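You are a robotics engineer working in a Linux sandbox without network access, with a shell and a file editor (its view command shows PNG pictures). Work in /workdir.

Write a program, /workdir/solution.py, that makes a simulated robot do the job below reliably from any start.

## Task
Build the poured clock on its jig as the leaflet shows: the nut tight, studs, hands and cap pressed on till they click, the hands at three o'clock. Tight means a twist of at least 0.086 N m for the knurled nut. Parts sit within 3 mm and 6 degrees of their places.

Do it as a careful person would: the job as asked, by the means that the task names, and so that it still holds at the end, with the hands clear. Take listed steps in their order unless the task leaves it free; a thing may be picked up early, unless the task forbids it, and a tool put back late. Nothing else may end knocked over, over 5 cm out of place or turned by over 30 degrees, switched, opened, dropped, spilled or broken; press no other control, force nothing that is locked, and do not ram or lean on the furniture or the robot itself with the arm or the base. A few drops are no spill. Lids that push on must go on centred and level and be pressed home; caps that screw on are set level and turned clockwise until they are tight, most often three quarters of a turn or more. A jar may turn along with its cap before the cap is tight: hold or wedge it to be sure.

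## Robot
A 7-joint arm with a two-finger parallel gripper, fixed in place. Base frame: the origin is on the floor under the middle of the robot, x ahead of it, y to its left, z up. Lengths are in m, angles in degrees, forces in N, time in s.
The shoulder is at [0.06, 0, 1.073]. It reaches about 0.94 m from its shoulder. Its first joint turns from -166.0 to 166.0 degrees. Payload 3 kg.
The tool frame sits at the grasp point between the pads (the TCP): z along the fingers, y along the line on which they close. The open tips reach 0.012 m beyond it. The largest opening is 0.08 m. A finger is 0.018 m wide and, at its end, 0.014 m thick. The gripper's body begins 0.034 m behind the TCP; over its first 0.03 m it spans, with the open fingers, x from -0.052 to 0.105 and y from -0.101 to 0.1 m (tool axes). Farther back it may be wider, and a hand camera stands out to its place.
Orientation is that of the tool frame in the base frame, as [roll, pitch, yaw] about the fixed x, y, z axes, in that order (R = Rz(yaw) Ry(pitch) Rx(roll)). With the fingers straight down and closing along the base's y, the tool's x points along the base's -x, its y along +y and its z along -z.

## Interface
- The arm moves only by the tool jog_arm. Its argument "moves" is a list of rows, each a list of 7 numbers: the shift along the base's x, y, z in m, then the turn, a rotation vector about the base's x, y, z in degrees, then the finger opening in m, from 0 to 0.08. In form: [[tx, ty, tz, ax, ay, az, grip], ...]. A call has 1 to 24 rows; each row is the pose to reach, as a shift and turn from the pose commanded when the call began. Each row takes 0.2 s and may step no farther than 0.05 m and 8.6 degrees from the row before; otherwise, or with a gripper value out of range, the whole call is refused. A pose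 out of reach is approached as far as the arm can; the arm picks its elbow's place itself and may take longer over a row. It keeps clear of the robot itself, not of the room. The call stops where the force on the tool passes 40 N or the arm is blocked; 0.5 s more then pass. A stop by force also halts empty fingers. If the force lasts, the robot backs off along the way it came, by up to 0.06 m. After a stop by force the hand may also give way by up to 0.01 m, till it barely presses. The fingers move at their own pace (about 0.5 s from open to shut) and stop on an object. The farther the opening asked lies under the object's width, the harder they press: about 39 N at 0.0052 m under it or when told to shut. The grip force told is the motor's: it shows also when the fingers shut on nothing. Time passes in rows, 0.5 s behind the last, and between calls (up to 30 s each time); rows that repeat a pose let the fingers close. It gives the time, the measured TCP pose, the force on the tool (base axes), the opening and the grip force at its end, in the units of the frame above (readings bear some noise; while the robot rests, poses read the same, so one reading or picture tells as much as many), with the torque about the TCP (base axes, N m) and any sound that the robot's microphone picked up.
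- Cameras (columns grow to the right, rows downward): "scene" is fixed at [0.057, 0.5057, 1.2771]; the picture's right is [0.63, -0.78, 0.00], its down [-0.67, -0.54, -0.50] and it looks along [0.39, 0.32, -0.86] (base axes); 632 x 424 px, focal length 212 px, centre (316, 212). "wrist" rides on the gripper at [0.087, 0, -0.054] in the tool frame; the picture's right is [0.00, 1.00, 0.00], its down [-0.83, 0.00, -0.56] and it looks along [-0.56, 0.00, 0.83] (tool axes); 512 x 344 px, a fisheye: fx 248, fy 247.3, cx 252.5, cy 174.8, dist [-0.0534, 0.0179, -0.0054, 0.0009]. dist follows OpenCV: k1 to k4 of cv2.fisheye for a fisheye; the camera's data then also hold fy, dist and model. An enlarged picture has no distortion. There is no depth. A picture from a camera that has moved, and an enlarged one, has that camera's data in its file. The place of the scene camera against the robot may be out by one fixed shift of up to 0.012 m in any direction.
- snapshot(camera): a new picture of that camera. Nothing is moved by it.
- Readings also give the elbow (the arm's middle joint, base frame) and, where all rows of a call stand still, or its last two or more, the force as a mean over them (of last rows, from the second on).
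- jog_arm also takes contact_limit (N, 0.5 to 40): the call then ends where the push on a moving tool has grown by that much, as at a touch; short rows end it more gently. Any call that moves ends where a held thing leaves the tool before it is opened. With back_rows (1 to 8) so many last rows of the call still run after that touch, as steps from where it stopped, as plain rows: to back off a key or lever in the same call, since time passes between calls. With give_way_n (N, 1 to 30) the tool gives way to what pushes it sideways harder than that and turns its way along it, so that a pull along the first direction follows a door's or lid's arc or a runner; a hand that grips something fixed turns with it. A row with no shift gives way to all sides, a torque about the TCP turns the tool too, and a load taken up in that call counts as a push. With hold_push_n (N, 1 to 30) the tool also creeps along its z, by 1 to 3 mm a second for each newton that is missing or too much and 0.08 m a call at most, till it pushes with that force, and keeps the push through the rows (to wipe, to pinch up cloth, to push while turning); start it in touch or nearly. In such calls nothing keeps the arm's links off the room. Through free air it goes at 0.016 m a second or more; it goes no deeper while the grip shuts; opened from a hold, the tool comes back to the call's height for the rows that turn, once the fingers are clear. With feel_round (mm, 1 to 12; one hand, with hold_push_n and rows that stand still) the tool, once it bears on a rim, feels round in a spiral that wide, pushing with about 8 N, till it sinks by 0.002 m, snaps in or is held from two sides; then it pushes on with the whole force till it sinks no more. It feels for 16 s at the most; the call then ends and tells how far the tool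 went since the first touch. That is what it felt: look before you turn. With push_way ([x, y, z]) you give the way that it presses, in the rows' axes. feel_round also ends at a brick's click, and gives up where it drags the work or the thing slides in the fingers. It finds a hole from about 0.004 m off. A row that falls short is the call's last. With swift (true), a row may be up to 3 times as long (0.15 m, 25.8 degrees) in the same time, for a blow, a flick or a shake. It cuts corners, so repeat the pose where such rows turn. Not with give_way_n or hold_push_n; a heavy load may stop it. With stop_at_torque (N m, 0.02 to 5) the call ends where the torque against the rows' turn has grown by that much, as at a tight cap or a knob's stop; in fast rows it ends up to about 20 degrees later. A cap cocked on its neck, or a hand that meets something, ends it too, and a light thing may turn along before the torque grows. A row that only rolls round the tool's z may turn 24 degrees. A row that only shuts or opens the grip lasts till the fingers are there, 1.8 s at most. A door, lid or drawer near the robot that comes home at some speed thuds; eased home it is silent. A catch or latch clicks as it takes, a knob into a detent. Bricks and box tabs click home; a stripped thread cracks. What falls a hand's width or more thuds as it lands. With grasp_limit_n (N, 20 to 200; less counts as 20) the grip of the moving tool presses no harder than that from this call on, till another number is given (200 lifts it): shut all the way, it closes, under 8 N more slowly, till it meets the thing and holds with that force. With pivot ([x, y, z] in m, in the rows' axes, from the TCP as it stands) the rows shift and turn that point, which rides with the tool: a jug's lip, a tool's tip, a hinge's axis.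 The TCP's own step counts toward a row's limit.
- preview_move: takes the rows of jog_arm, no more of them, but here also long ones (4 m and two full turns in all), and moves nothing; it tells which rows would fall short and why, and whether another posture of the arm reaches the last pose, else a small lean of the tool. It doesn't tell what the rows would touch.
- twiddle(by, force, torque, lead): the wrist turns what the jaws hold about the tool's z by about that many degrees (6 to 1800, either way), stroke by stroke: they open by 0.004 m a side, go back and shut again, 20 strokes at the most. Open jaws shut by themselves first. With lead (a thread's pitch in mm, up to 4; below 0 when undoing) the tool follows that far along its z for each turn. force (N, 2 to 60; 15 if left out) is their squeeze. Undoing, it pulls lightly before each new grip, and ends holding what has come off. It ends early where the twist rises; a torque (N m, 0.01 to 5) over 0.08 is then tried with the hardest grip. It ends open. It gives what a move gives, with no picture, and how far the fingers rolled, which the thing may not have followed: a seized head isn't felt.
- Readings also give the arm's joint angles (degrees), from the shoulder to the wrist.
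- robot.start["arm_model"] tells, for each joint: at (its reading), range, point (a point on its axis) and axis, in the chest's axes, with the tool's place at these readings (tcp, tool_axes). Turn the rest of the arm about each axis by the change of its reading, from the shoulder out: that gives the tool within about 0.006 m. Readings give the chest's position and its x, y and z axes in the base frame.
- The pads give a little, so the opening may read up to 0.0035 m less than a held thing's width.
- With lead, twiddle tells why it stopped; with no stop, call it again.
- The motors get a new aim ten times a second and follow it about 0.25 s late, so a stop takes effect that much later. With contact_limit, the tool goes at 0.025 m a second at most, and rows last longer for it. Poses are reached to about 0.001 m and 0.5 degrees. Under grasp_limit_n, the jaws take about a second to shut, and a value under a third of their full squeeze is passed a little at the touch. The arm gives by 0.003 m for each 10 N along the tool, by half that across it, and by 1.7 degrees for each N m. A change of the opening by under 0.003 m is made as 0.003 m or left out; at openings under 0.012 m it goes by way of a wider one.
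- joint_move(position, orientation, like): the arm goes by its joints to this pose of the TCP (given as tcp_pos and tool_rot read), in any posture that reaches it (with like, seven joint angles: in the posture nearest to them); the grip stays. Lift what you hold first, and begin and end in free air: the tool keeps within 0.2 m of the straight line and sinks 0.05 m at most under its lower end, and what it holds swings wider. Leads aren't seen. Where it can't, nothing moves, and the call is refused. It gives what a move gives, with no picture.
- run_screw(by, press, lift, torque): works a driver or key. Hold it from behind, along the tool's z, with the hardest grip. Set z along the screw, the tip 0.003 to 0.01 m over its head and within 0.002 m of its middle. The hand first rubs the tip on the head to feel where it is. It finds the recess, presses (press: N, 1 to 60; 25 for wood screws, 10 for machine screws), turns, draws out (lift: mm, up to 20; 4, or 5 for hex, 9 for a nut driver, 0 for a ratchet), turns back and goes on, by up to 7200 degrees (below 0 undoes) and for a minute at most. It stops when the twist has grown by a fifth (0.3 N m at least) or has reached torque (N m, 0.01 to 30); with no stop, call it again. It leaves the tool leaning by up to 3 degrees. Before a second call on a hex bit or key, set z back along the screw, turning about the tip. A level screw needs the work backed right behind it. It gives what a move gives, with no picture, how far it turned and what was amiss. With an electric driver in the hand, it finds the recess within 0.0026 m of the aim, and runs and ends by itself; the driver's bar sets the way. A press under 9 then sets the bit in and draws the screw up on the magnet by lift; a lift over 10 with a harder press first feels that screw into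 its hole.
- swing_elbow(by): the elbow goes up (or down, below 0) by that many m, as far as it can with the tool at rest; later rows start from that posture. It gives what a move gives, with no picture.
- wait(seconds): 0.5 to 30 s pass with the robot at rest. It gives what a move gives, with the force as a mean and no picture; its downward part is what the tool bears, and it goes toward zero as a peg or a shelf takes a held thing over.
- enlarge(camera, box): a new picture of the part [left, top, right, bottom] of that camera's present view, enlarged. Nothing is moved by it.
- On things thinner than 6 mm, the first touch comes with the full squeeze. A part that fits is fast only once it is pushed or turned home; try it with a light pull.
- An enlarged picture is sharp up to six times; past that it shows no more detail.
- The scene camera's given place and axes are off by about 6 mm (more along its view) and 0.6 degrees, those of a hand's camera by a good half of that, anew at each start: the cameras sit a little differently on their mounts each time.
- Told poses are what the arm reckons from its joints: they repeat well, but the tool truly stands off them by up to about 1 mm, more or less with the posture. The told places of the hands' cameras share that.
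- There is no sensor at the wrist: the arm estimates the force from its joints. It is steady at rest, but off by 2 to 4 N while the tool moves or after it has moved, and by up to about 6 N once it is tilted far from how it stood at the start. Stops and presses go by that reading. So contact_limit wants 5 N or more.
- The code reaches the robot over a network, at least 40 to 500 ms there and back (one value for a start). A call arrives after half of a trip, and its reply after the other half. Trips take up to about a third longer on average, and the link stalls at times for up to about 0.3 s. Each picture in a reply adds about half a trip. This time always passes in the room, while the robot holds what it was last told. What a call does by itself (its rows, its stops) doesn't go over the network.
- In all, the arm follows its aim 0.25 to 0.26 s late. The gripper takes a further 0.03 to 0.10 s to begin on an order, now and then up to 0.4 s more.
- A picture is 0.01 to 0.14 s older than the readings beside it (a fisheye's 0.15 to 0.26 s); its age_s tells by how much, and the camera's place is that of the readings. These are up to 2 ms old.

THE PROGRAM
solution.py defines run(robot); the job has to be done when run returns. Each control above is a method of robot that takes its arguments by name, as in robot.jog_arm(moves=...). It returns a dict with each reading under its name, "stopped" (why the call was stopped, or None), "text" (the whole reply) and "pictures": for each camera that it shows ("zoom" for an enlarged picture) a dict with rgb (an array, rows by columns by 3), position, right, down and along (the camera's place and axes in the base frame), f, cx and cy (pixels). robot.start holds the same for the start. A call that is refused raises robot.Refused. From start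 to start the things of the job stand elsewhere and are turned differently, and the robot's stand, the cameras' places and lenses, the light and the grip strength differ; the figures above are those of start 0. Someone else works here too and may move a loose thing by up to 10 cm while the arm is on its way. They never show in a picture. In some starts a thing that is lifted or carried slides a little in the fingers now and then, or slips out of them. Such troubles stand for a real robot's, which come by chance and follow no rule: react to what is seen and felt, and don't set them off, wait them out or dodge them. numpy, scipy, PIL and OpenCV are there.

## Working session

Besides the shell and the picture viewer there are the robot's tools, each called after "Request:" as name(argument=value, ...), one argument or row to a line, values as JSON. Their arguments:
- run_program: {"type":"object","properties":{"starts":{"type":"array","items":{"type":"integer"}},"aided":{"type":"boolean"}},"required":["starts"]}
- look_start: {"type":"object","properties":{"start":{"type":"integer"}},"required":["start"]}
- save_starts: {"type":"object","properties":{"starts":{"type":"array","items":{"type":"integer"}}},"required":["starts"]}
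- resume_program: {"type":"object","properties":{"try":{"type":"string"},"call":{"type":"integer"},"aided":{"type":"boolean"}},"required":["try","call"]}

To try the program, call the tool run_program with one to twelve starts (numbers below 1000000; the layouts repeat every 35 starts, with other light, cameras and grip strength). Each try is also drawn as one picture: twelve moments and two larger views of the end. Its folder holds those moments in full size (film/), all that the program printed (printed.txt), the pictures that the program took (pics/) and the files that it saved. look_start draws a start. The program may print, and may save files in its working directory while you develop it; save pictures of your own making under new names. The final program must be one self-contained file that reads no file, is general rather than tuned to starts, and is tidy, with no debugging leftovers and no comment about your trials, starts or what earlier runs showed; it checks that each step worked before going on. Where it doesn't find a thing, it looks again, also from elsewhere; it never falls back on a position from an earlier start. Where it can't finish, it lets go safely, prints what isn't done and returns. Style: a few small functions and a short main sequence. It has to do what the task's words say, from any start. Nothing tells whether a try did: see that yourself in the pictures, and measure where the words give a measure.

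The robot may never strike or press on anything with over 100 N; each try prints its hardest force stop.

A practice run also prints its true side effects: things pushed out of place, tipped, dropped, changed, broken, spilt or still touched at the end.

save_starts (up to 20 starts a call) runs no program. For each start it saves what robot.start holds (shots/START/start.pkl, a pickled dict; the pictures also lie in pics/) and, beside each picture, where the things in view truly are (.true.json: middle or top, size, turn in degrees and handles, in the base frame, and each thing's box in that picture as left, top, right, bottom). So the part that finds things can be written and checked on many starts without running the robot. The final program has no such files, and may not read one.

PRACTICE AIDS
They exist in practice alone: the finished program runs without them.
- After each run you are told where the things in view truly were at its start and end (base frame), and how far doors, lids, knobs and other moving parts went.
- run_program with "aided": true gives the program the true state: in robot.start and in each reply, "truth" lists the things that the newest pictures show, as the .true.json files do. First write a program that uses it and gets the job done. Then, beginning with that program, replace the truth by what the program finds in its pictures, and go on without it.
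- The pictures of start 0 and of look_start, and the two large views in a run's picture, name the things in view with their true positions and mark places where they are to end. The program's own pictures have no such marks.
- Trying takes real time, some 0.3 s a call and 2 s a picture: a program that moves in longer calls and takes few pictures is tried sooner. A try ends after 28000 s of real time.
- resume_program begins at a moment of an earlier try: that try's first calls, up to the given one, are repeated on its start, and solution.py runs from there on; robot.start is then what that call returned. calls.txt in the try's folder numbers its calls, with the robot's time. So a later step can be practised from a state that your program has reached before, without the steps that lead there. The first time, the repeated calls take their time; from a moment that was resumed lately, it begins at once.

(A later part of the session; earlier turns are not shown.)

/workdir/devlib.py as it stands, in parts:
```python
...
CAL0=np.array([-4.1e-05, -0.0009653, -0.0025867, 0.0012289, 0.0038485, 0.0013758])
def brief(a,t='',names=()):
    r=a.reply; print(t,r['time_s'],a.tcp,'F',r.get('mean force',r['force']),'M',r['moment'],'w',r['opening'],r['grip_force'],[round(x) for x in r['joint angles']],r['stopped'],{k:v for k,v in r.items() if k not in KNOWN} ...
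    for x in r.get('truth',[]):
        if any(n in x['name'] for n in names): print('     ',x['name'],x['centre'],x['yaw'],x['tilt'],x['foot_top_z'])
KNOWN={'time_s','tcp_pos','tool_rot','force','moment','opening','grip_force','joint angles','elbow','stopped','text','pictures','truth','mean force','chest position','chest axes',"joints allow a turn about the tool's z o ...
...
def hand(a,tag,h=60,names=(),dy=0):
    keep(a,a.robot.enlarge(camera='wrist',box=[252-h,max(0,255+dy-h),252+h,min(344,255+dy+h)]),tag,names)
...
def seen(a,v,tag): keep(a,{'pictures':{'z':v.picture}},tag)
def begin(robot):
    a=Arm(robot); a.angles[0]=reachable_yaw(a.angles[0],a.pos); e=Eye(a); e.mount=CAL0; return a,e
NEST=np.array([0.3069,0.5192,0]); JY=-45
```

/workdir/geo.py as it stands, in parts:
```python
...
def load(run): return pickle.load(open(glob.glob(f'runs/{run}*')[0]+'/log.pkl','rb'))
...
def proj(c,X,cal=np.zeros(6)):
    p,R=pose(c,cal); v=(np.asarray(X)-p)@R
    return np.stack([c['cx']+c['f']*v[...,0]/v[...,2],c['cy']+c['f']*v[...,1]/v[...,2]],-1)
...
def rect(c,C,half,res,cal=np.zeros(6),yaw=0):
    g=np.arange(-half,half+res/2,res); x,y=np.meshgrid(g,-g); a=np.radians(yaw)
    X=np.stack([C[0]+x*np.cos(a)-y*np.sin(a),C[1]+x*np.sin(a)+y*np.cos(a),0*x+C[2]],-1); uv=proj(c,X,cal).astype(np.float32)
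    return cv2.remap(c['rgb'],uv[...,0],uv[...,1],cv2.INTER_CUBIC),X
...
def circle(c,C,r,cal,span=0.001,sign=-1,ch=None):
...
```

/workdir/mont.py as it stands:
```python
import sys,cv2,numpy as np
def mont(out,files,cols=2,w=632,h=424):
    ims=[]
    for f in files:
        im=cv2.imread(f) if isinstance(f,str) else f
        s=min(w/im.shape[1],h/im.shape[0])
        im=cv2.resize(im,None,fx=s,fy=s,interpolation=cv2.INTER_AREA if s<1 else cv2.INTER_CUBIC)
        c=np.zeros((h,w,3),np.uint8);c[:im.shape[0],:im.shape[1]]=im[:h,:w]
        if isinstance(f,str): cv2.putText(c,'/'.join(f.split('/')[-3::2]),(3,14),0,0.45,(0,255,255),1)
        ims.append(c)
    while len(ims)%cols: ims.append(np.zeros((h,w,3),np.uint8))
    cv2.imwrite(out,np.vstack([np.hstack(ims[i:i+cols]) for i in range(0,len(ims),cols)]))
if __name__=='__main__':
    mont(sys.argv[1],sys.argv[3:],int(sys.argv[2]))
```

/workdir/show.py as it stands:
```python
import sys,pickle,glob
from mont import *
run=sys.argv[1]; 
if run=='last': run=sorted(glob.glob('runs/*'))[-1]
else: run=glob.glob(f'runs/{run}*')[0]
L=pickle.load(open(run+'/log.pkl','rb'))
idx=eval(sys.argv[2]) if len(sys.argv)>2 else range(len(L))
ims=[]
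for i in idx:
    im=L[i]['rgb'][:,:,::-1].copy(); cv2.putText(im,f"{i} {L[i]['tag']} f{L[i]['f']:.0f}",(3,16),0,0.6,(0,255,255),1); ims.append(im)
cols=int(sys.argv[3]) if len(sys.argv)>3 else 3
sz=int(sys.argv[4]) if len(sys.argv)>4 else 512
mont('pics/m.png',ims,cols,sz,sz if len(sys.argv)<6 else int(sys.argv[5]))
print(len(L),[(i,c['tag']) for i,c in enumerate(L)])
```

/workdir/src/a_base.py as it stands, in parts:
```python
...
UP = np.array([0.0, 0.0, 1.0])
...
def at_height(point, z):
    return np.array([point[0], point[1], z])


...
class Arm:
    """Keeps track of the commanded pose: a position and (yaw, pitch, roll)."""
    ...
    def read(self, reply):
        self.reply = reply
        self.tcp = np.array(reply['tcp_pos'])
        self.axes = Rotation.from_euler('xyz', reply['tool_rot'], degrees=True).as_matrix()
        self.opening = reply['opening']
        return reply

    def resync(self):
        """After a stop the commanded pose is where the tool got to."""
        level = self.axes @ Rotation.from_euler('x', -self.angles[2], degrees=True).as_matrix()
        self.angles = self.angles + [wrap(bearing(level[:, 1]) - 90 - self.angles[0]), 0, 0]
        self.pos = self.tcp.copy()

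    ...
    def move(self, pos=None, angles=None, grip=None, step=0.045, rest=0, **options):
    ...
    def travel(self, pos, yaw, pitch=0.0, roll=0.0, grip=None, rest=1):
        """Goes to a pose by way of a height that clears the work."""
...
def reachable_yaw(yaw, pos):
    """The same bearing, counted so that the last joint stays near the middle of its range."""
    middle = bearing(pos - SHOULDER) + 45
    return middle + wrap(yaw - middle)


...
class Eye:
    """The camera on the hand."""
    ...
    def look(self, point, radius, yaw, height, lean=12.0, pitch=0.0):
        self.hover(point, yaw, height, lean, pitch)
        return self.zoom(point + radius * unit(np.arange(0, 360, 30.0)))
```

View /workdir/pics/m.png

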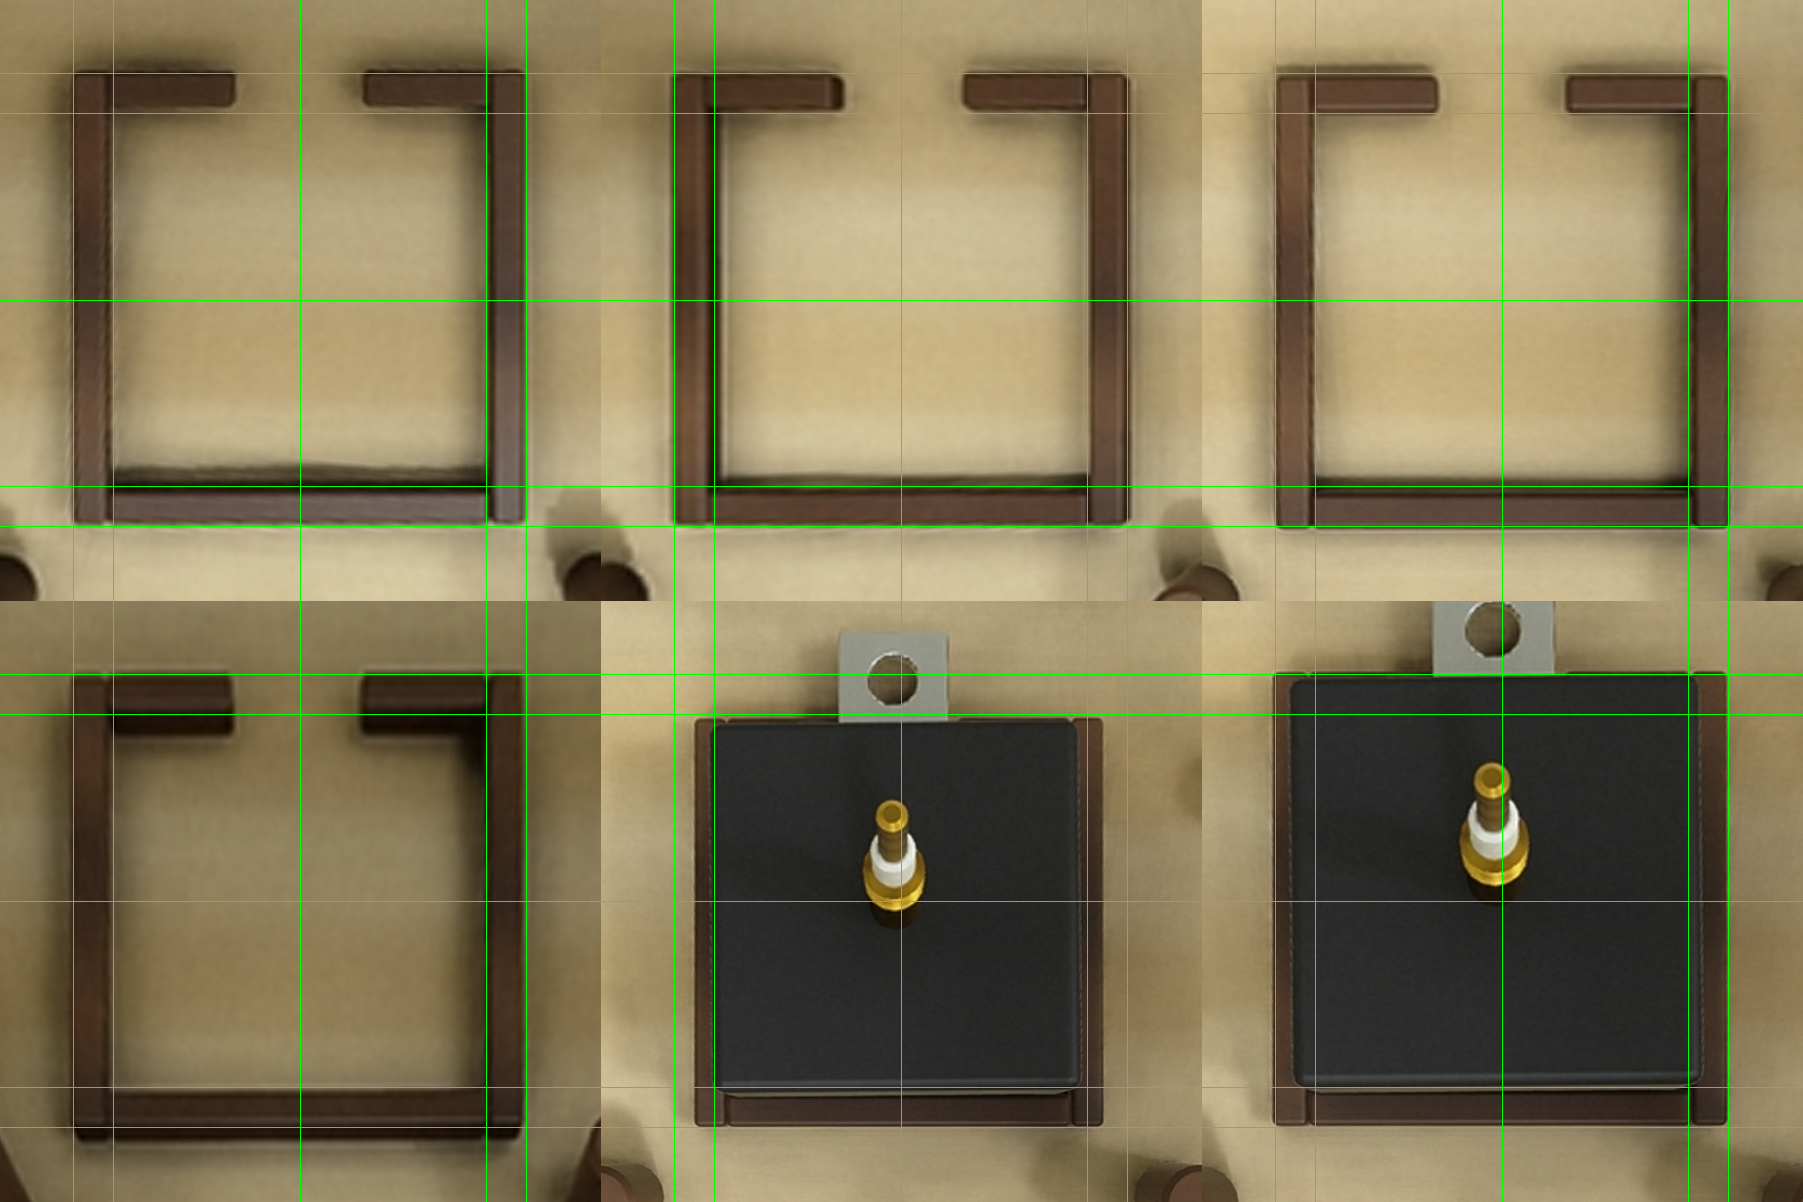

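```bash
cd /workdir; cat > m3.py <<'E'
from geo import *
from mont import mont
K=load('010'); cal=np.load('cal0.npy'); ims=[]
# lateral position of the shaft in the tool frame (plane x=0)
for i in (0,1,2,4,6,12,13):
    c=K[i]; y=np.arange(-0.006,0.006,0.00005)
    out=[]
    for z in ((-0.024,-0.02,-0.016) if i<7 else (-0.009,-0.006,-0.003)):
        X=c['tp']+np.stack([0*y,y,0*y+z],1)@c['tR'].T; uv=proj(c,X,cal); im=c['rgb'].astype(float); v=map_coordinates(im[...,0]-im[...,2],[uv[:,1],uv[:,0]],order=1)
        m=v>(v.max()+v.min())/2-10; out.append((y[m].min()+y[m].max())/2*1e3)
    print(i,c['tag'],np.round(out,2),c['tp'],Rot.from_matrix(c['tR']).as_euler('xyz',degrees=True))
N=np.array([0.3069,0.5192,0])
def g(c,z):
    im,X=rect(c,N+[0,0,z],0.045,0.00015,cal,-45); im=im[:,:,::-1].copy()
    for v in (-34,-28,0,28,34):
        p=int(300+v/0.15); cv2.line(im,(p,0),(p,600),(0,255,0),1); cv2.line(im,(0,p),(600,p),(0,255,0),1)
    return im
mont('pics/m.png',[g(K[4],0.763),g(K[6],0.763),g(K[6],0.779),cv2.resize(K[8]['rgb'][150:350,0:200,::-1],(600,600)),cv2.resize(K[9]['rgb'][150:350,0:200,::-1],(600,600)),cv2.resize(K[0]['rgb'][150:350,60:260,::-1],(600,600))],3,601,601)
E
python3 m3.py
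```

```text
0 open [2.52 1.3  1.22] [0.2041 0.3656 0.7708] [ 179.8    0.  -160. ]
1 shut [1.75 0.75 0.72] [0.2028 0.3659 0.7707] [ 179.8    0.  -160. ]
2 lift [ 1.55  1.55 -1.4 ] [0.2038 0.3656 0.84  ] [ 179.8    0.  -160.1]
4 over [-0.33 -0.35 -0.4 ] [0.3069 0.5189 0.7996] [180.   -0.1  34.8]
6 down [0.17 0.15 0.15] [0.3065 0.5192 0.7936] [180.    0.   34.8]
12 down [1.9  1.9  1.87] [0.3075 0.5196 0.8077] [-179.8   -0.2  -44.8]
13 open [1.85 1.85 1.8 ] [0.3074 0.5196 0.8077] [-179.8   -0.2  -44.8]
```

View /workdir/pics/m.png

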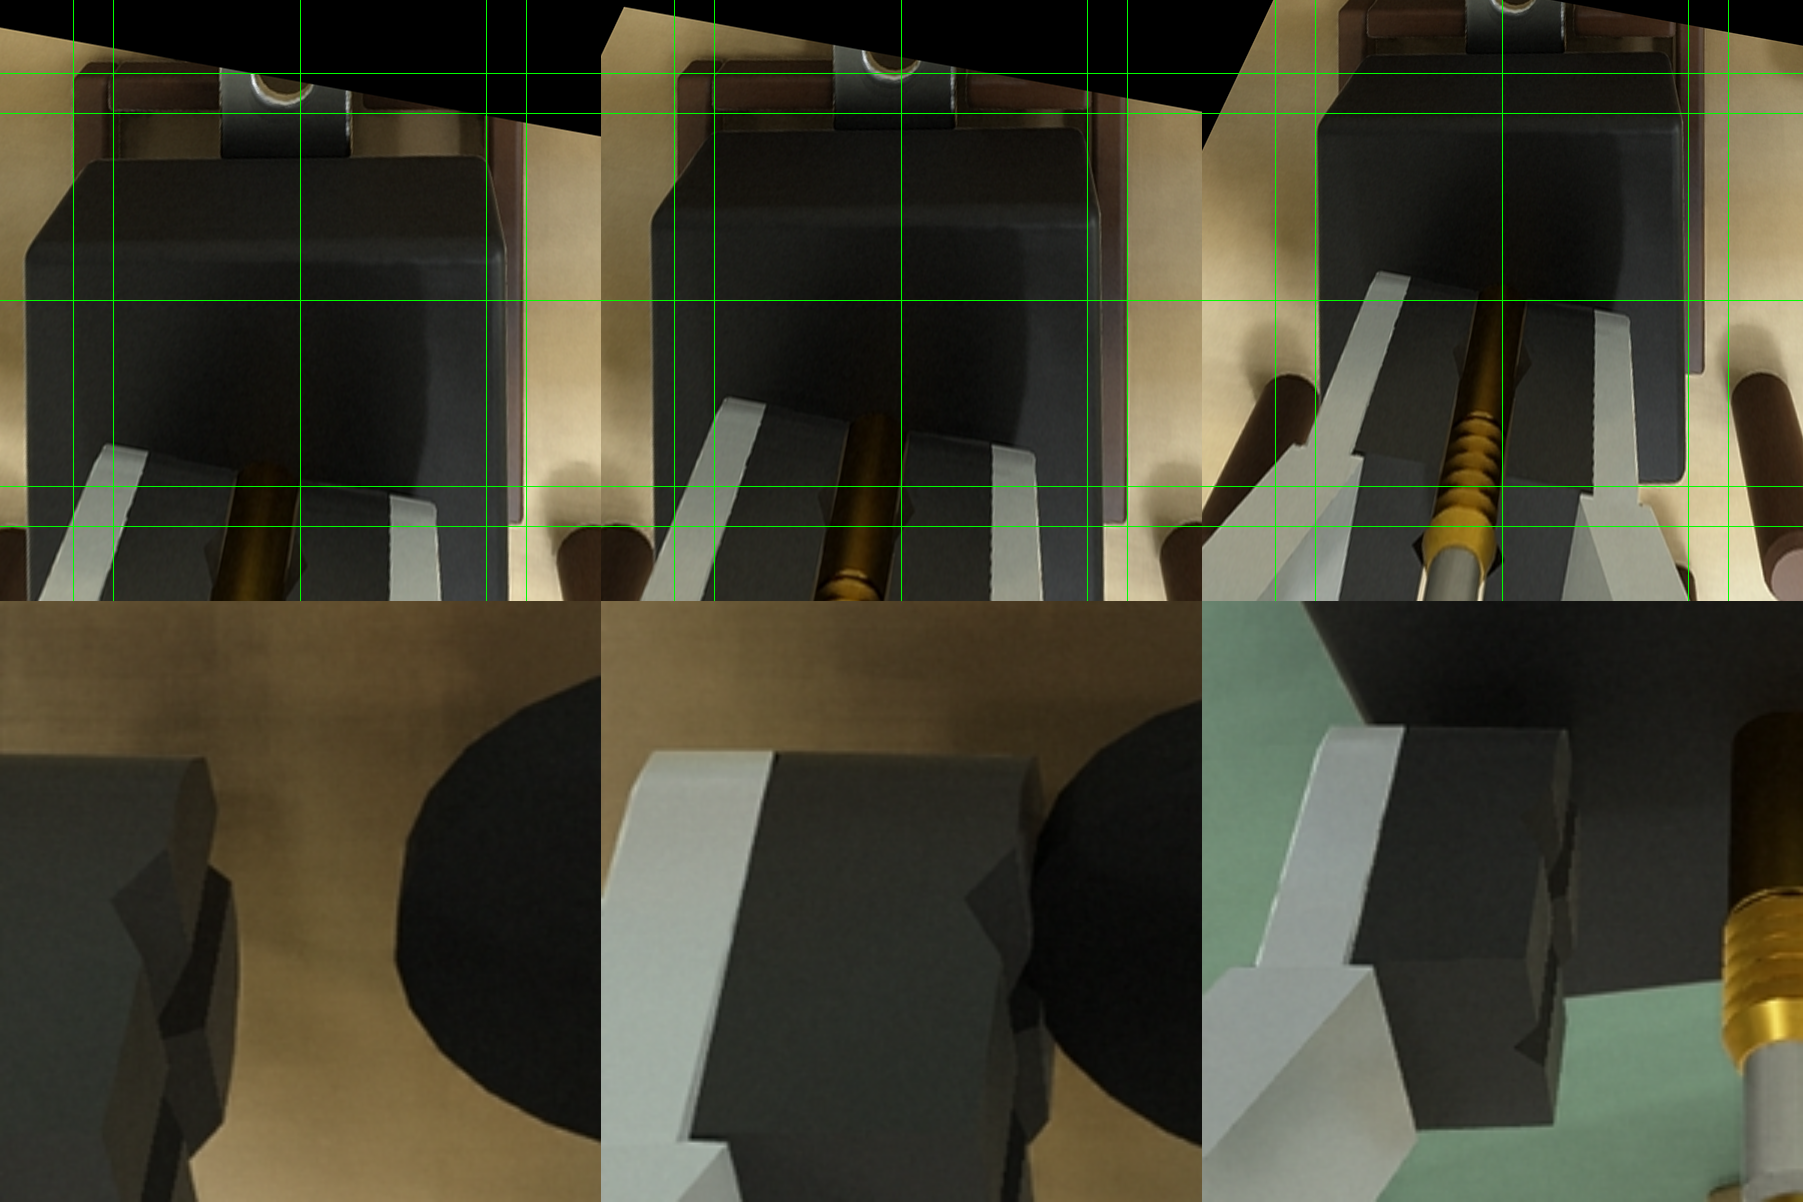

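```bash
cd /workdir; cat >> devlib.py <<'E'
def push(a,force,feel=None,rows=3,**kw):
    if feel: kw['feel_round']=feel
    r=a.read(a.robot.jog_arm(moves=[[0,0,0,0,0,0,a.grip]]*rows,hold_push_n=force,**kw)); a.resync(); return r
E
cat > x1.py <<'E'
def run(robot):
    a,e=begin(robot); M=np.array([0.2032,0.3658,0]); N=('movement','rubber')
    y1=20.0; y2=y1+195
    a.travel(at_height(M,0.82),y1,grip=0.03); a.move(at_height(M,0.771),step=0.01,rest=2,contact_limit=8); brief(a,'at')
    a.move(grip=0,rest=3); brief(a,'shut')
    a.move(at_height(M,0.84),step=0.02,rest=1)
    a.travel(at_height(NEST,0.80),y2); brief(a,'over')
    a.move(at_height(NEST,0.7945),step=0.002); brief(a,'near')
    r=push(a,10,3); print(r['text']); brief(a,'felt'); hand(a,'felt',90,N)
    a.move(grip=0.03,rest=2);  brief(a,'open'); a.move(a.pos+0.06*UP); brief(a,'up')
    seen(a,e.look(at_height(NEST,0.77),0.06,135,0.16),'nest'); 
    R=np.array([0.4208,0.1789,0])
    a.resync()
    a.travel(at_height(R,0.79),131-90,grip=0.036); a.move(at_height(R,0.7675),step=0.005,rest=2,contact_limit=8); brief(a,'rub'); hand(a,'rub',60,N)
    a.move(grip=0.0265,rest=5); brief(a,'shut'); hand(a,'shut',60,N)
    a.move(at_height(R,0.80),step=0.01,rest=1); brief(a,'lift'); hand(a,'lift',60,N)
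    a.travel(at_height(NEST,0.83),135); brief(a,'over'); hand(a,'over',60,N)
    a.move(at_height(NEST,0.7855),step=0.003,contact_limit=6); brief(a,'down'); hand(a,'down',60,N)
    if a.tcp[2]>0.787:
        r=push(a,6,3); print(r['text']); brief(a,'felt'); hand(a,'felt',60,N)
    a.move(grip=0.045,rest=2); hand(a,'open',60,N); a.move(at_height(NEST,0.86)); brief(a,'up')
    seen(a,e.look(at_height(NEST,0.77),0.06,45,0.16),'nest'); a.move(rest=1); brief(a,'end')
E
cat src/a_base.py devlib.py x1.py > solution.py
```

```text
(no output)
```

Request:
run_program(
  starts=[0],
  aided=true,
)

```text
start 0: the program ran to its end; ended at 75 s after 38 calls; force stops 1, the hardest at 40 N; side effects: none; picture: runs/011_start0/film.png
truly, at the start (base frame, m): clock movement middle [0.196, 0.361, 0.769], turned 120.0 degrees; heart clock face middle [0.145, 0.674, 0.776], turned -61.0 degrees; rubber washer middle [0.422, 0.179, 0.758], turned 131.0 degrees; brass washer middle [0.461, 0.133, 0.758], turned 131.0 degrees; gold hour stud middle [0.373, 0.443, 0.752], turned -68.0 degrees; gold hour stud middle [0.424, 0.426, 0.748], turned -3.0 degrees; gold hour stud middle [0.381, 0.284, 0.755], turned 138.0 degrees; gold hour stud middle [0.406, 0.261, 0.755], turned 138.0 degrees; white hour stud middle [0.411, 0.461, 0.748], turned 143.0 degrees; white hour stud middle [0.379, 0.33, 0.755], turned 138.0 degrees; white hour stud middle [0.403, 0.308, 0.755], turned 138.0 degrees; white hour stud middle [0.428, 0.286, 0.755], turned 138.0 degrees; white hour stud middle [0.516, 0.438, 0.748], turned -48.0 degrees; white hour stud middle [0.505, 0.496, 0.748], turned -2.0 degrees; white hour stud middle [0.557, 0.446, 0.748], turned 76.0 degrees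; white hour stud middle [0.45, 0.311, 0.755], turned 138.0 degrees
truly, at the end (base frame, m): clock movement middle [0.194, 0.368, 0.769], turned 128.0 degrees; heart clock face middle [0.145, 0.674, 0.776], turned -61.0 degrees; rubber washer middle [0.306, 0.52, 0.759], turned -136.0 degrees; brass washer middle [0.461, 0.134, 0.758], turned 130.0 degrees; gold hour stud middle [0.373, 0.443, 0.752], turned -68.0 degrees; gold hour stud middle [0.424, 0.426, 0.748], turned -3.0 degrees; gold hour stud middle [0.381, 0.284, 0.755], turned 138.0 degrees; gold hour stud middle [0.406, 0.261, 0.755], turned 138.0 degrees; white hour stud middle [0.411, 0.461, 0.748], turned 143.0 degrees; white hour stud middle [0.379, 0.33, 0.755], turned 138.0 degrees; white hour stud middle [0.403, 0.308, 0.755], turned 138.0 degrees; white hour stud middle [0.428, 0.286, 0.755], turned 138.0 degrees; white hour stud middle [0.516, 0.438, 0.748], turned -48.0 degrees; white hour stud middle [0.505, 0.496, 0.748], turned -2.0 degrees; white hour stud middle [0.557, 0.446, 0.748], turned 76.0 degrees; white hour stud middle [0.45, 0.311, 0.755], turned 138.0 degrees
 measured one'}
      felt clock movement [0.194, 0.368, 0.769] 128.0 0 [0.74, 0.798]
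      felt rubber washer [0.422, 0.179, 0.758] 131.0 0 [0.757, 0.76]
open 37.0 [0.3049 0.517  0.7702] F [-0.87, 0.48, 0.52] M [-0.06, 0.03, -0.14] w 0.0265 0.0 [18, 48, 45, 116, -55, 40, -115] None {'stops so far': '1, the hardest at 40 N'}
up 38.2 [0.3053 0.5168 0.8291] F [-0.4, -0.5, -1.2] M [0.04, -0.02, -0.05] w 0.03 0.1 [13, 42, 52, 119, -49, 44, -119] None {'stops so far': '1, the hardest at 40 N'}
rub 50.0 [0.4202 0.1792 0.7675] F [0.14, -0.74, -0.17] M [0.01, 0.21, 0.01] w 0.0359 0.0 [6, 20, 14, 152, -29, 9, 6] None {'stops so far': '1, the hardest at 40 N'}
      rub clock movement [0.194, 0.368, 0.769] 128.0 0 [0.74, 0.798]
      rub rubber washer [0.422, 0.179, 0.758] 131.0 0 [0.757, 0.76]
shut 52.5 [0.4202 0.1792 0.7676] F [0.18, -0.79, -0.24] M [-0.02, 0.23, 0.01] w 0.0277 6.2 [6, 20, 14, 152, -29, 9, 6] None {'stops so far': '1, the hardest at 40 N'}
      shut clock movement [0.194, 0.368, 0.769] 128.0 0 [0.74, 0.798]
      shut rubber washer [0.421, 0.18, 0.76] 130.0 6 [0.757, 0.763]
lift 54.8 [0.4201 0.1788 0.7992] F [0.0, 0.2, -0.7] M [-0.09, -0.02, -0.21] w 0.0277 5.8 [0, 14, 22, 154, -22, 13, 1] None {'stops so far': '1, the hardest at 40 N'}
      lift clock movement [0.194, 0.368, 0.769] 128.0 0 [0.74, 0.798]
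      lift rubber washer [0.421, 0.18, 0.792] 130.0 6 [0.788, 0.795]
over 61.0 [0.3069 0.5193 0.8293] F [0.6, -0.7, -1.2] M [-0.17, 0.14, -0.1] w 0.0277 5.4 [24, 35, 40, 120, -36, 38, -46] None {'stops so far': '1, the hardest at 40 N'}
      over clock movement [0.194, 0.368, 0.769] 128.0 0 [0.74, 0.798]
      over rubber washer [0.307, 0.52, 0.822] -136.0 6 [0.819, 0.825]
down 65.2 [0.3065 0.5193 0.7851] F [0.0, -0.2, -0.2] M [-0.16, -0.01, -0.01] w 0.0277 5.5 [27, 40, 36, 118, -41, 35, -43] None {'stops so far': '1, the hardest at 40 N'}
      down clock movement [0.194, 0.368, 0.769] 128.0 0 [0.74, 0.798]
      down rubber washer [0.306, 0.52, 0.778] -136.0 6 [0.775, 0.781]
      open clock movement [0.194, 0.368, 0.769] 128.0 0 [0.74, 0.798]
      open rubber washer [0.306, 0.52, 0.759] -136.0 0 [0.758, 0.761]
up 69.0 [0.3071 0.5194 0.8598] F [-0.2, 0.3, -0.5] M [-0.17, 0.02, -0.16] w 0.0445 0.2 [20, 32, 44, 120, -34, 41, -48] None {'stops so far': '1, the hardest at 40 N'}
end 74.4 [0.3443 0.5569 0.8758] F [-0.45, -0.01, 0.36] M [0.08, 0.08, -0.21] w 0.0445 0.1 [37, 31, 27, 110, -20, 43, 30] None {'stops so far': '1, the hardest at 40 N'}
```

```bash
cd /workdir; head -c 2600 runs/011*/printed.txt; python3 show.py last "range(len(L))" 4 400
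```

```text
at 8.7 [0.2039 0.3657 0.771 ] F [-0.38, 0.11, 0.21] M [-0.03, 0.12, -0.02] w 0.0296 0.0 [40, 20, 20, 153, -39, 10, 77] None {}
shut 11.2 [0.204  0.3657 0.7711] F [-0.19, 0.08, 0.38] M [-0.03, 0.14, -0.04] w 0.007 38.7 [40, 20, 20, 153, -39, 10, 77] None {}
over 21.9 [0.3069 0.5195 0.8003] F [-1.2, 0.8, -0.2] M [-0.16, 0.02, -0.15] w 0.0 30.0 [16, 45, 49, 117, -52, 43, -117] None {}
near 23.4 [0.3068 0.5196 0.7947] F [-1.6, 0.0, -0.3] M [0.06, -0.1, -0.21] w 0.0 30.7 [16, 46, 48, 117, -53, 42, -116] None {}
time_s: 35.0
tcp_pos: [0.3052, 0.5165, 0.7698]
tool_rot: [179.8, 0.1, 35.0]
force: [-1.3, 0.1, 0.1]
mean force: [-0.49, -1.79, 6.38]
moment: [-0.04, -0.17, -0.19]
opening: 0.0
grip_force: 30.2
joint angles: [17.9, 48.1, 45.4, 116.5, -55.4, 40.2, -115.0]
elbow: [0.3029, 0.14, 1.2411]
joints allow a turn about the tool's z of: [310.0, -100.0]
the tool went since the first touch: [-0.0019, -0.0029, 0.0]
chest position: [0.0, 0.0001, 1.0731]
chest axes: [[1.0, 0.0, 0.0], [0.0, 1.0, 0.0], [0.0, 0.0, 1.0]]
stops so far: 1, the hardest at 40 N
stopped in row 3: the force on the tool passed its limit at 40 N (the readings are from after the stop); the commanded pose is now the measured one
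felt 35.0 [0.3052 0.5165 0.7698] F [-0.49, -1.79, 6.38] M [-0.04, -0.17, -0.19] w 0.0 30.2 [18, 48, 45, 116, -55, 40, -115] stopped in row 3: the force on the tool passed its limit at 40 N (the readings are from after the stop); the commanded pose is now the measured one {'the tool went since the first touch': [-0.0019, -0.0029, 0.0], 'stops so far': '1, the hardest at 40 N', 'stopped in row 3': 'the force on the tool passed its limit at 40 N (the readings are from after the stop); the commanded pose is now the measured one'}
      felt clock movement [0.194, 0.368, 0.769] 128.0 0 [0.74, 0.798]
      felt rubber washer [0.422, 0.179, 0.758] 131.0 0 [0.757, 0.76]
open 37.0 [0.3049 0.517  0.7702] F [-0.87, 0.48, 0.52] M [-0.06, 0.03, -0.14] w 0.0265 0.0 [18, 48, 45, 116, -55, 40, -115] None {'stops so far': '1, the hardest at 40 N'}
up 38.2 [0.3053 0.5168 0.8291] F [-0.4, -0.5, -1.2] M [0.04, -0.02, -0.05] w 0.03 0.1 [13, 42, 52, 119, -49, 44, -119] None {'stops so far': '1, the hardest at 40 N'}
rub 50.0 [0.4202 0.1792 0.7675] F [0.14, -0.74, -0.17] M [0.01, 0.21, 0.01] w 0.0359 0.0 [6, 20, 14, 152, -29, 9, 6] None {'stops so far': '1, the hardest at 40 N'}
      rub clock movement [0.194, 0.368, 0.769] 128.0 0 [0.74, 0.798]
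      rub rubber washer [0.422, 0.179, 0.758] 131.0 0 [0.757, 0.76]
shut 52.5 [0.4202 0.1792 0.7676] F [0.18, -0.79, -0.24] M [-0.02, 0.23, 0.01] w 0.0279 [(0, 'felt'), (1, 'nest'), (2, 'rub'), (3, 'shut'), (4, 'lift'), (5, 'over'), (6, 'down'), (7, 'open'), (8, 'nest')]
```

View /workdir/pics/m.png

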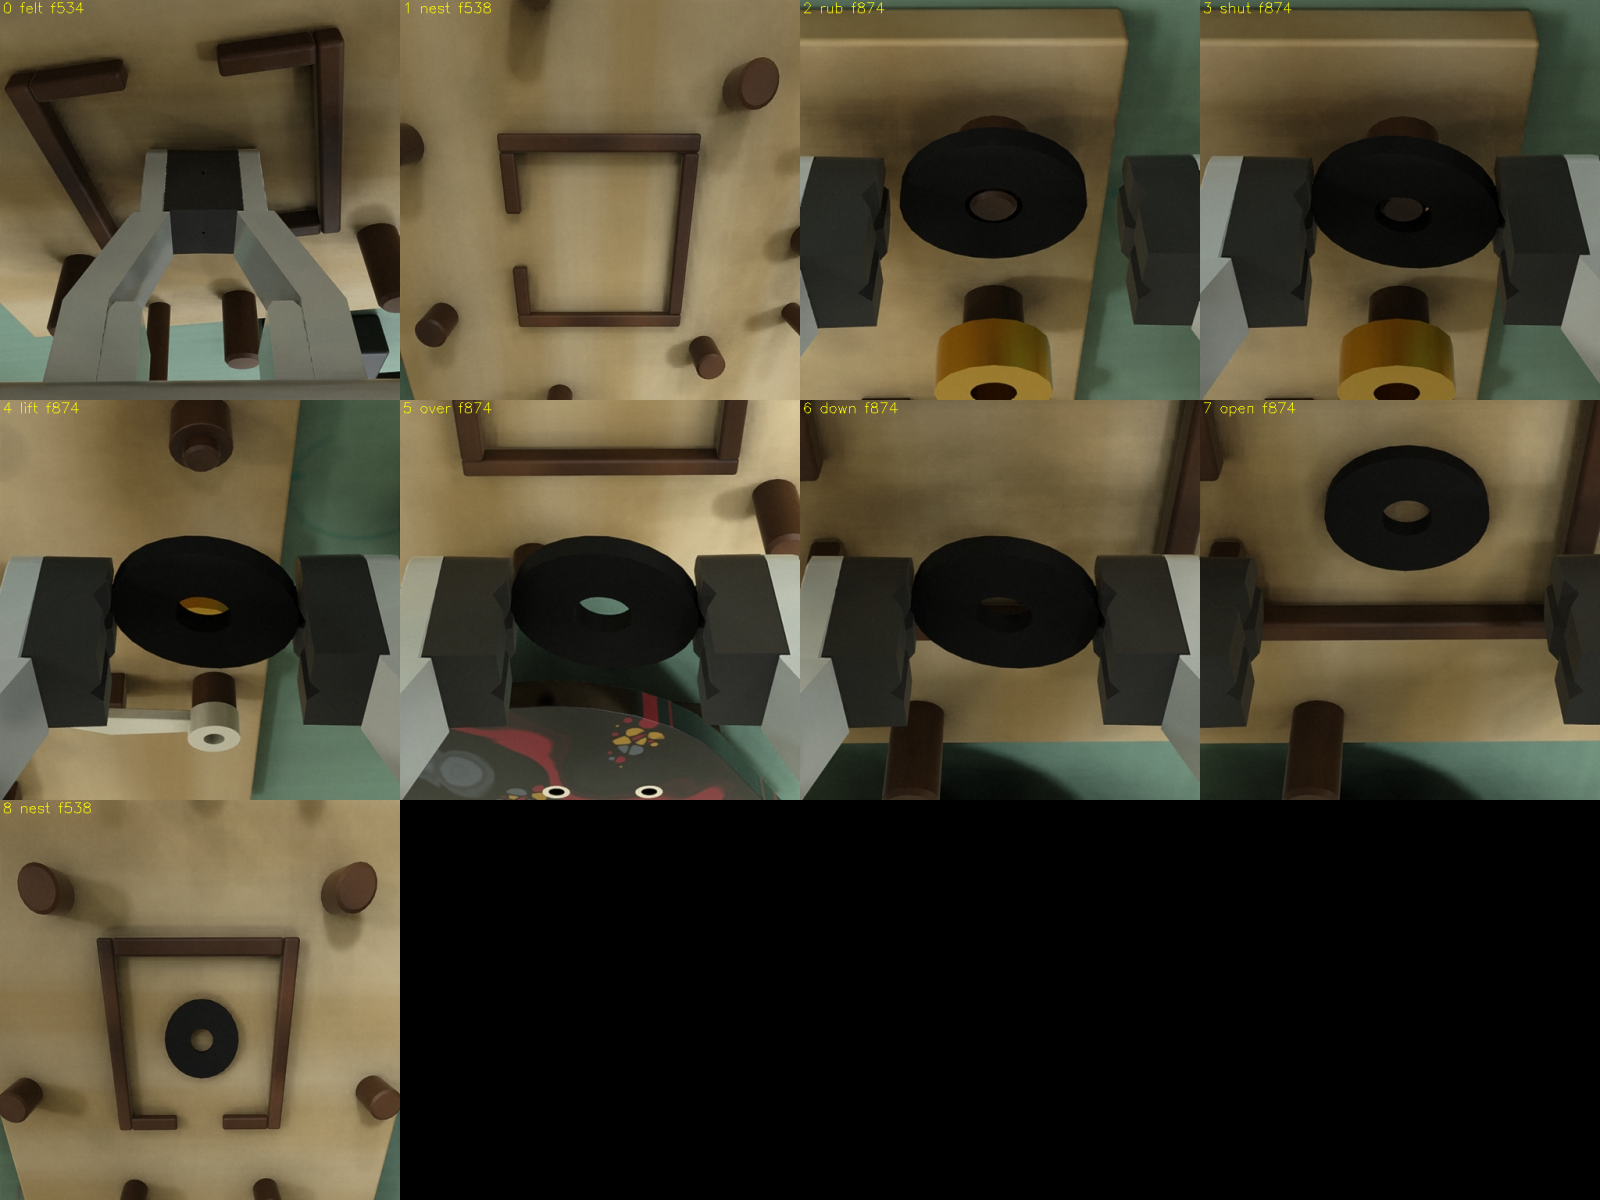

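```bash
cd /workdir; head -14 runs/011*/calls.txt; head -14 runs/010*/calls.txt; ls runs/011*/ runs/011*/film
```

```text
1 0.2 s snapshot
2 4.3 s jog_arm
3 5.5 s jog_arm
4 8.7 s jog_arm
5 11.2 s jog_arm
6 12.9 s jog_arm
7 13.9 s jog_arm
8 19.6 s jog_arm
9 20.5 s jog_arm
10 21.9 s jog_arm
11 23.4 s jog_arm
12 35.0 s jog_arm
13 35.3 s enlarge
14 37.0 s jog_arm
1 0.2 s snapshot
2 4.3 s jog_arm
3 5.5 s jog_arm
4 8.7 s jog_arm
5 9.0 s enlarge
6 11.7 s jog_arm
7 12.0 s enlarge
8 14.0 s jog_arm
9 14.3 s enlarge
10 14.8 s snapshot
11 15.9 s jog_arm
12 21.6 s jog_arm
13 22.6 s jog_arm
14 24.0 s jog_arm
runs/011_start0/:
calls.txt
film
film.png
log.pkl
pics
printed.txt
solution.py

runs/011_start0/film:
00_0s.png
01_6s.png
02_11s.png
03_20s.png
04_35s.png
05_43s.png
06_48s.png
07_53s.png
08_60s.png
09_65s.png
10_73s.png
11_75s.png
```

View /workdir/runs/011_start0/film.png

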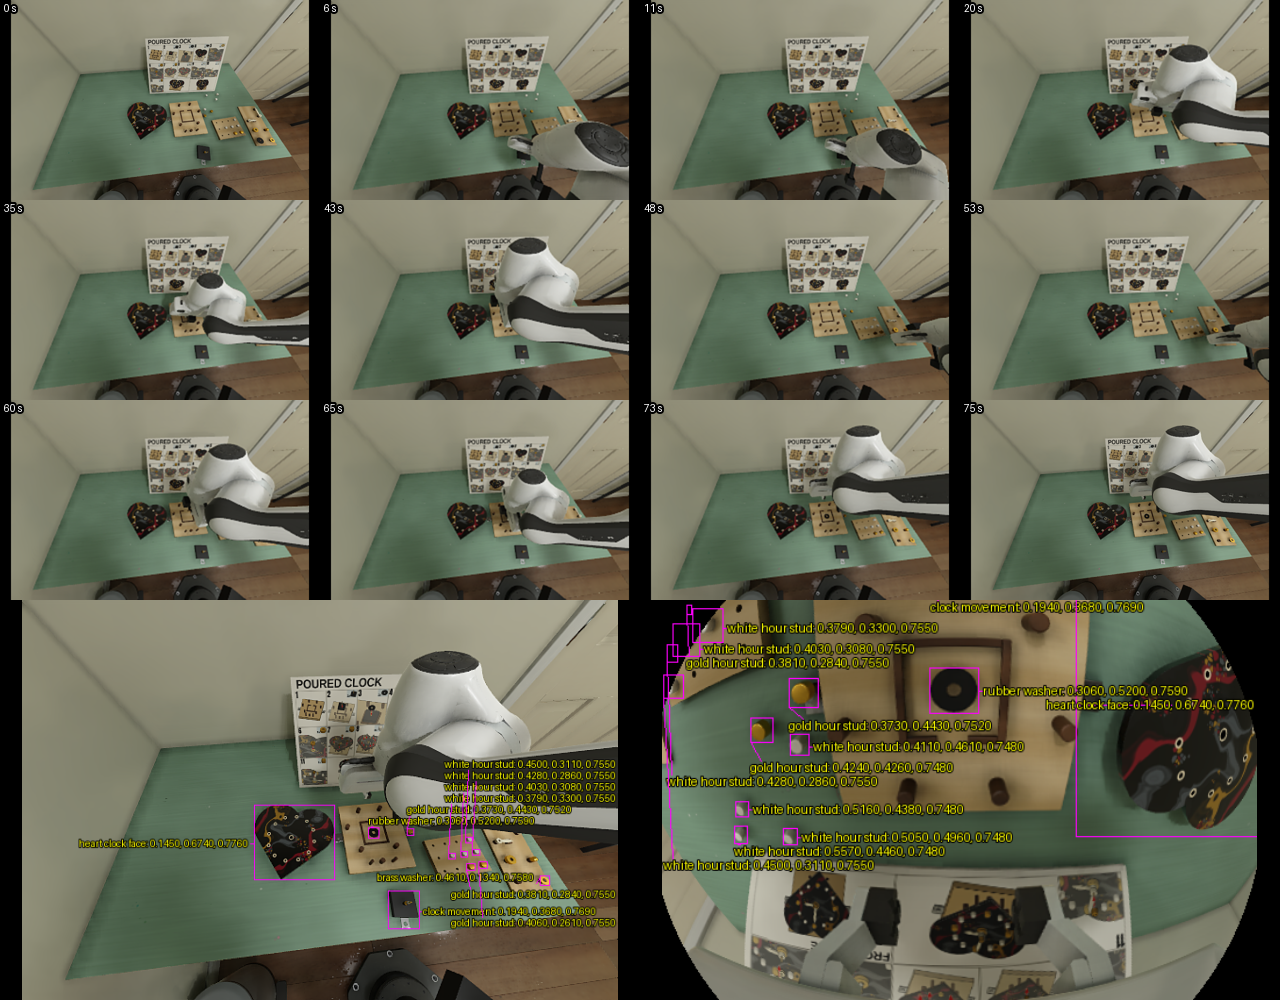

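```bash
cd /workdir; cat > m4.py <<'E'
from geo import *
from mont import mont
L=load('006'); cal=np.load('cal0.npy'); ims=[]
N=np.array([0.3069,0.5192,0]); ex=np.array([1,-1,0])/2**.5; ey=np.array([1,1,0])/2**.5
def g(c,z,C,h=0.02):
    im,X=rect(c,C+[0,0,z],h,h/150,cal,-45); im=im[:,:,::-1].copy()
    for r in (4,6): cv2.circle(im,(150,150),int(r/1e3/(h/150)),(0,255,0),1)
    return im
for P,z in (((31,67),.7765),((-47,-47),.7765),((0,-82),.7765),((29.3,-82),.789)):
    ims+=[g(L[i],z,N+ex*P[0]/1e3+ey*P[1]/1e3) for i in (8,9,10,11,12)]
mont('pics/m.png',ims,5,301,301)
E
python3 m4.py
cat >> devlib.py <<'E'
class Spy:
    def __init__(s,robot): s._r=robot; s.start=robot.start; s.Refused=robot.Refused; s.n=0
    def __getattr__(s,k):
        f=getattr(s._r,k)
        def g(**kw):
            r=f(**kw); s.n+=1
            x={k:v for k,v in r.items() if k not in KNOWN and k!='stops so far' and not k.startswith('stopped in')}
            if k not in('snapshot','enlarge') and (r['stopped'] or x): print('  #',s.n,k,r.get('time_s'),r.get('tcp_pos'),'w',r.get('opening'),(r['stopped'] or '')[:110],x)
            return r
        return g
def begin(robot):
    a=Arm(Spy(robot)); a.angles[0]=reachable_yaw(a.angles[0],a.pos); e=Eye(a); e.mount=CAL0; return a,e
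E
```

```text
(no output)
```

View /workdir/pics/m.png

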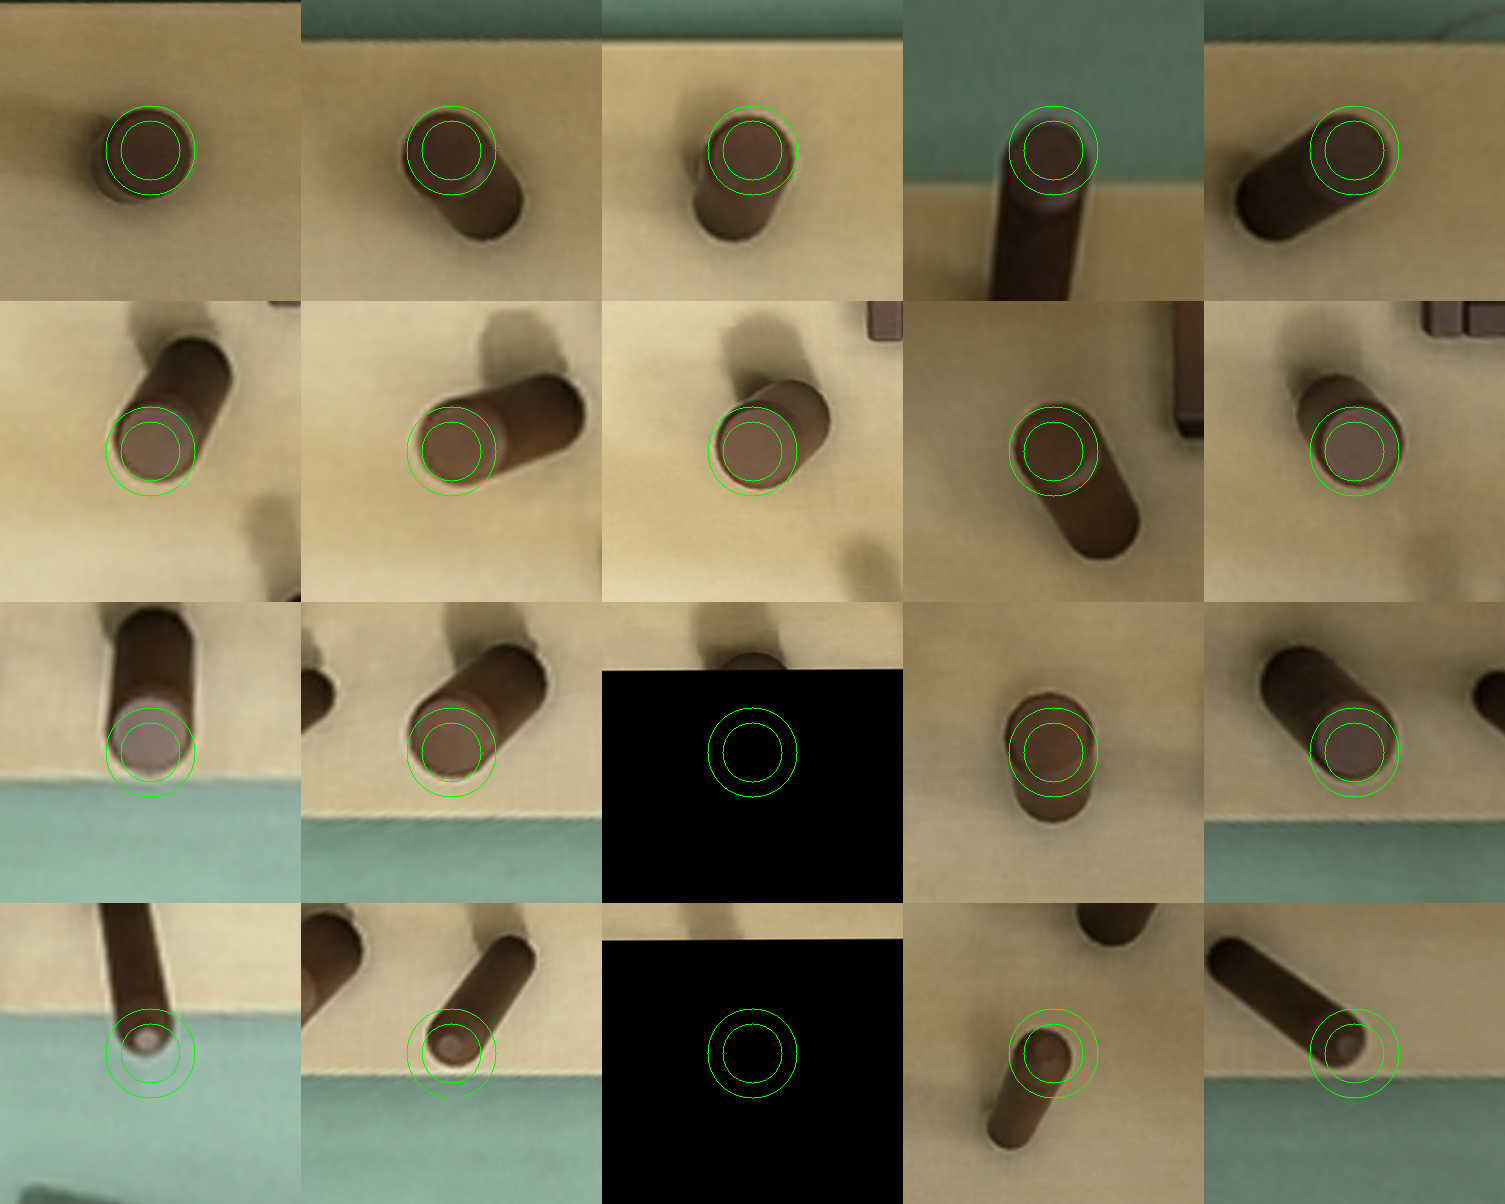

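```bash
cd /workdir; cat > m5.py <<'E'
from geo import *
cal=np.load('cal0.npy')
for run in ('010','011'):
    K=load(run)
    for i,c in enumerate(K):
        p=np.array(c['position']); loc=(p-c['tp'])@c['tR']
        print(run,i,c['tag'],(loc*1e3).round(2),c.get('age_s'))
print({k:v for k,v in c.items() if k not in('rgb','truth')})
for run,i in (('010',8),('011',2)):
    c=load(run)[i]
    C,r,e=circle(c,[0.4208,0.1789,0.760],0.0044,cal,0.0015,-1,np.array([1,0,-1.])); print(C,r,e,(C-c['tp'])@c['tR'])
E
python3 m5.py
```

```text
010 0 open [ 87.45   0.84 -53.6 ] 0.215
010 1 shut [ 86.74   0.15 -54.  ] 0.21
010 2 lift [ 87.51   0.81 -53.6 ] 0.192
010 3 wide [ 87.42   0.78 -53.5 ] 0.219
010 4 over [ 86.05  -1.03 -53.55] 0.203
010 5 wide [ 86.13  -0.97 -53.55] 0.206
010 6 down [ 86.2   -0.49 -53.6 ] 0.202
010 7 nest [ 86.67   0.93 -53.7 ] 0.202
010 8 rub [ 87.2    0.82 -53.55] 0.21
010 9 shut [ 87.12   0.75 -53.65] 0.216
010 10 lift [ 86.91   0.84 -53.25] 0.195
010 11 over [ 85.82   0.18 -53.6 ] 0.209
010 12 down [ 85.89   0.39 -53.6 ] 0.225
010 13 open [ 85.96   0.32 -53.6 ] 0.219
010 14 nest [ 86.92   1.07 -53.64] 0.217
011 0 felt [ 86.12  -0.73 -53.75] 0.201
011 1 nest [ 85.63   0.31 -53.45] 0.22
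011 2 rub [ 86.97   0.57 -53.65] 0.195
011 3 shut [ 86.97   0.42 -53.55] 0.2
011 4 lift [ 86.79   0.92 -53.55] 0.215
011 5 over [ 85.42   0.23 -53.5 ] 0.206
011 6 down [ 85.75   0.52 -53.75] 0.213
011 7 open [ 85.68   0.49 -53.65] 0.218
011 8 nest [ 87.     0.76 -53.5 ] 0.208
{'position': array([0.2822, 0.4957, 0.929 ]), 'right': array([-0.7052,  0.709 ,  0.0057]), 'down': array([0.5867, 0.5792, 0.566 ]), 'along': array([ 0.398 ,  0.4025, -0.8244]), 'f': 538.5, 'cx': 260.9, 'cy': 533.2, 'age_s': 0.208, 'tag': 'nest', 'tp': array([0.3443, 0.5569, 0.8758]), 'tR': array([[-0.7083, -0.7059, -0.0012],
       [-0.7059,  0.7083,  0.0062],
       [-0.0035,  0.0052, -1.    ]]), 'opening': 0.0445}
[0.4211 0.1794 0.76  ] 0.00358688253535845 5.759271350561783e-05 [-0.0002  0.0004  0.0065]
[0.4211 0.1793 0.76  ] 0.0035778374067770152 5.419968890248871e-05 [-0.0008 -0.0006  0.0075]
```

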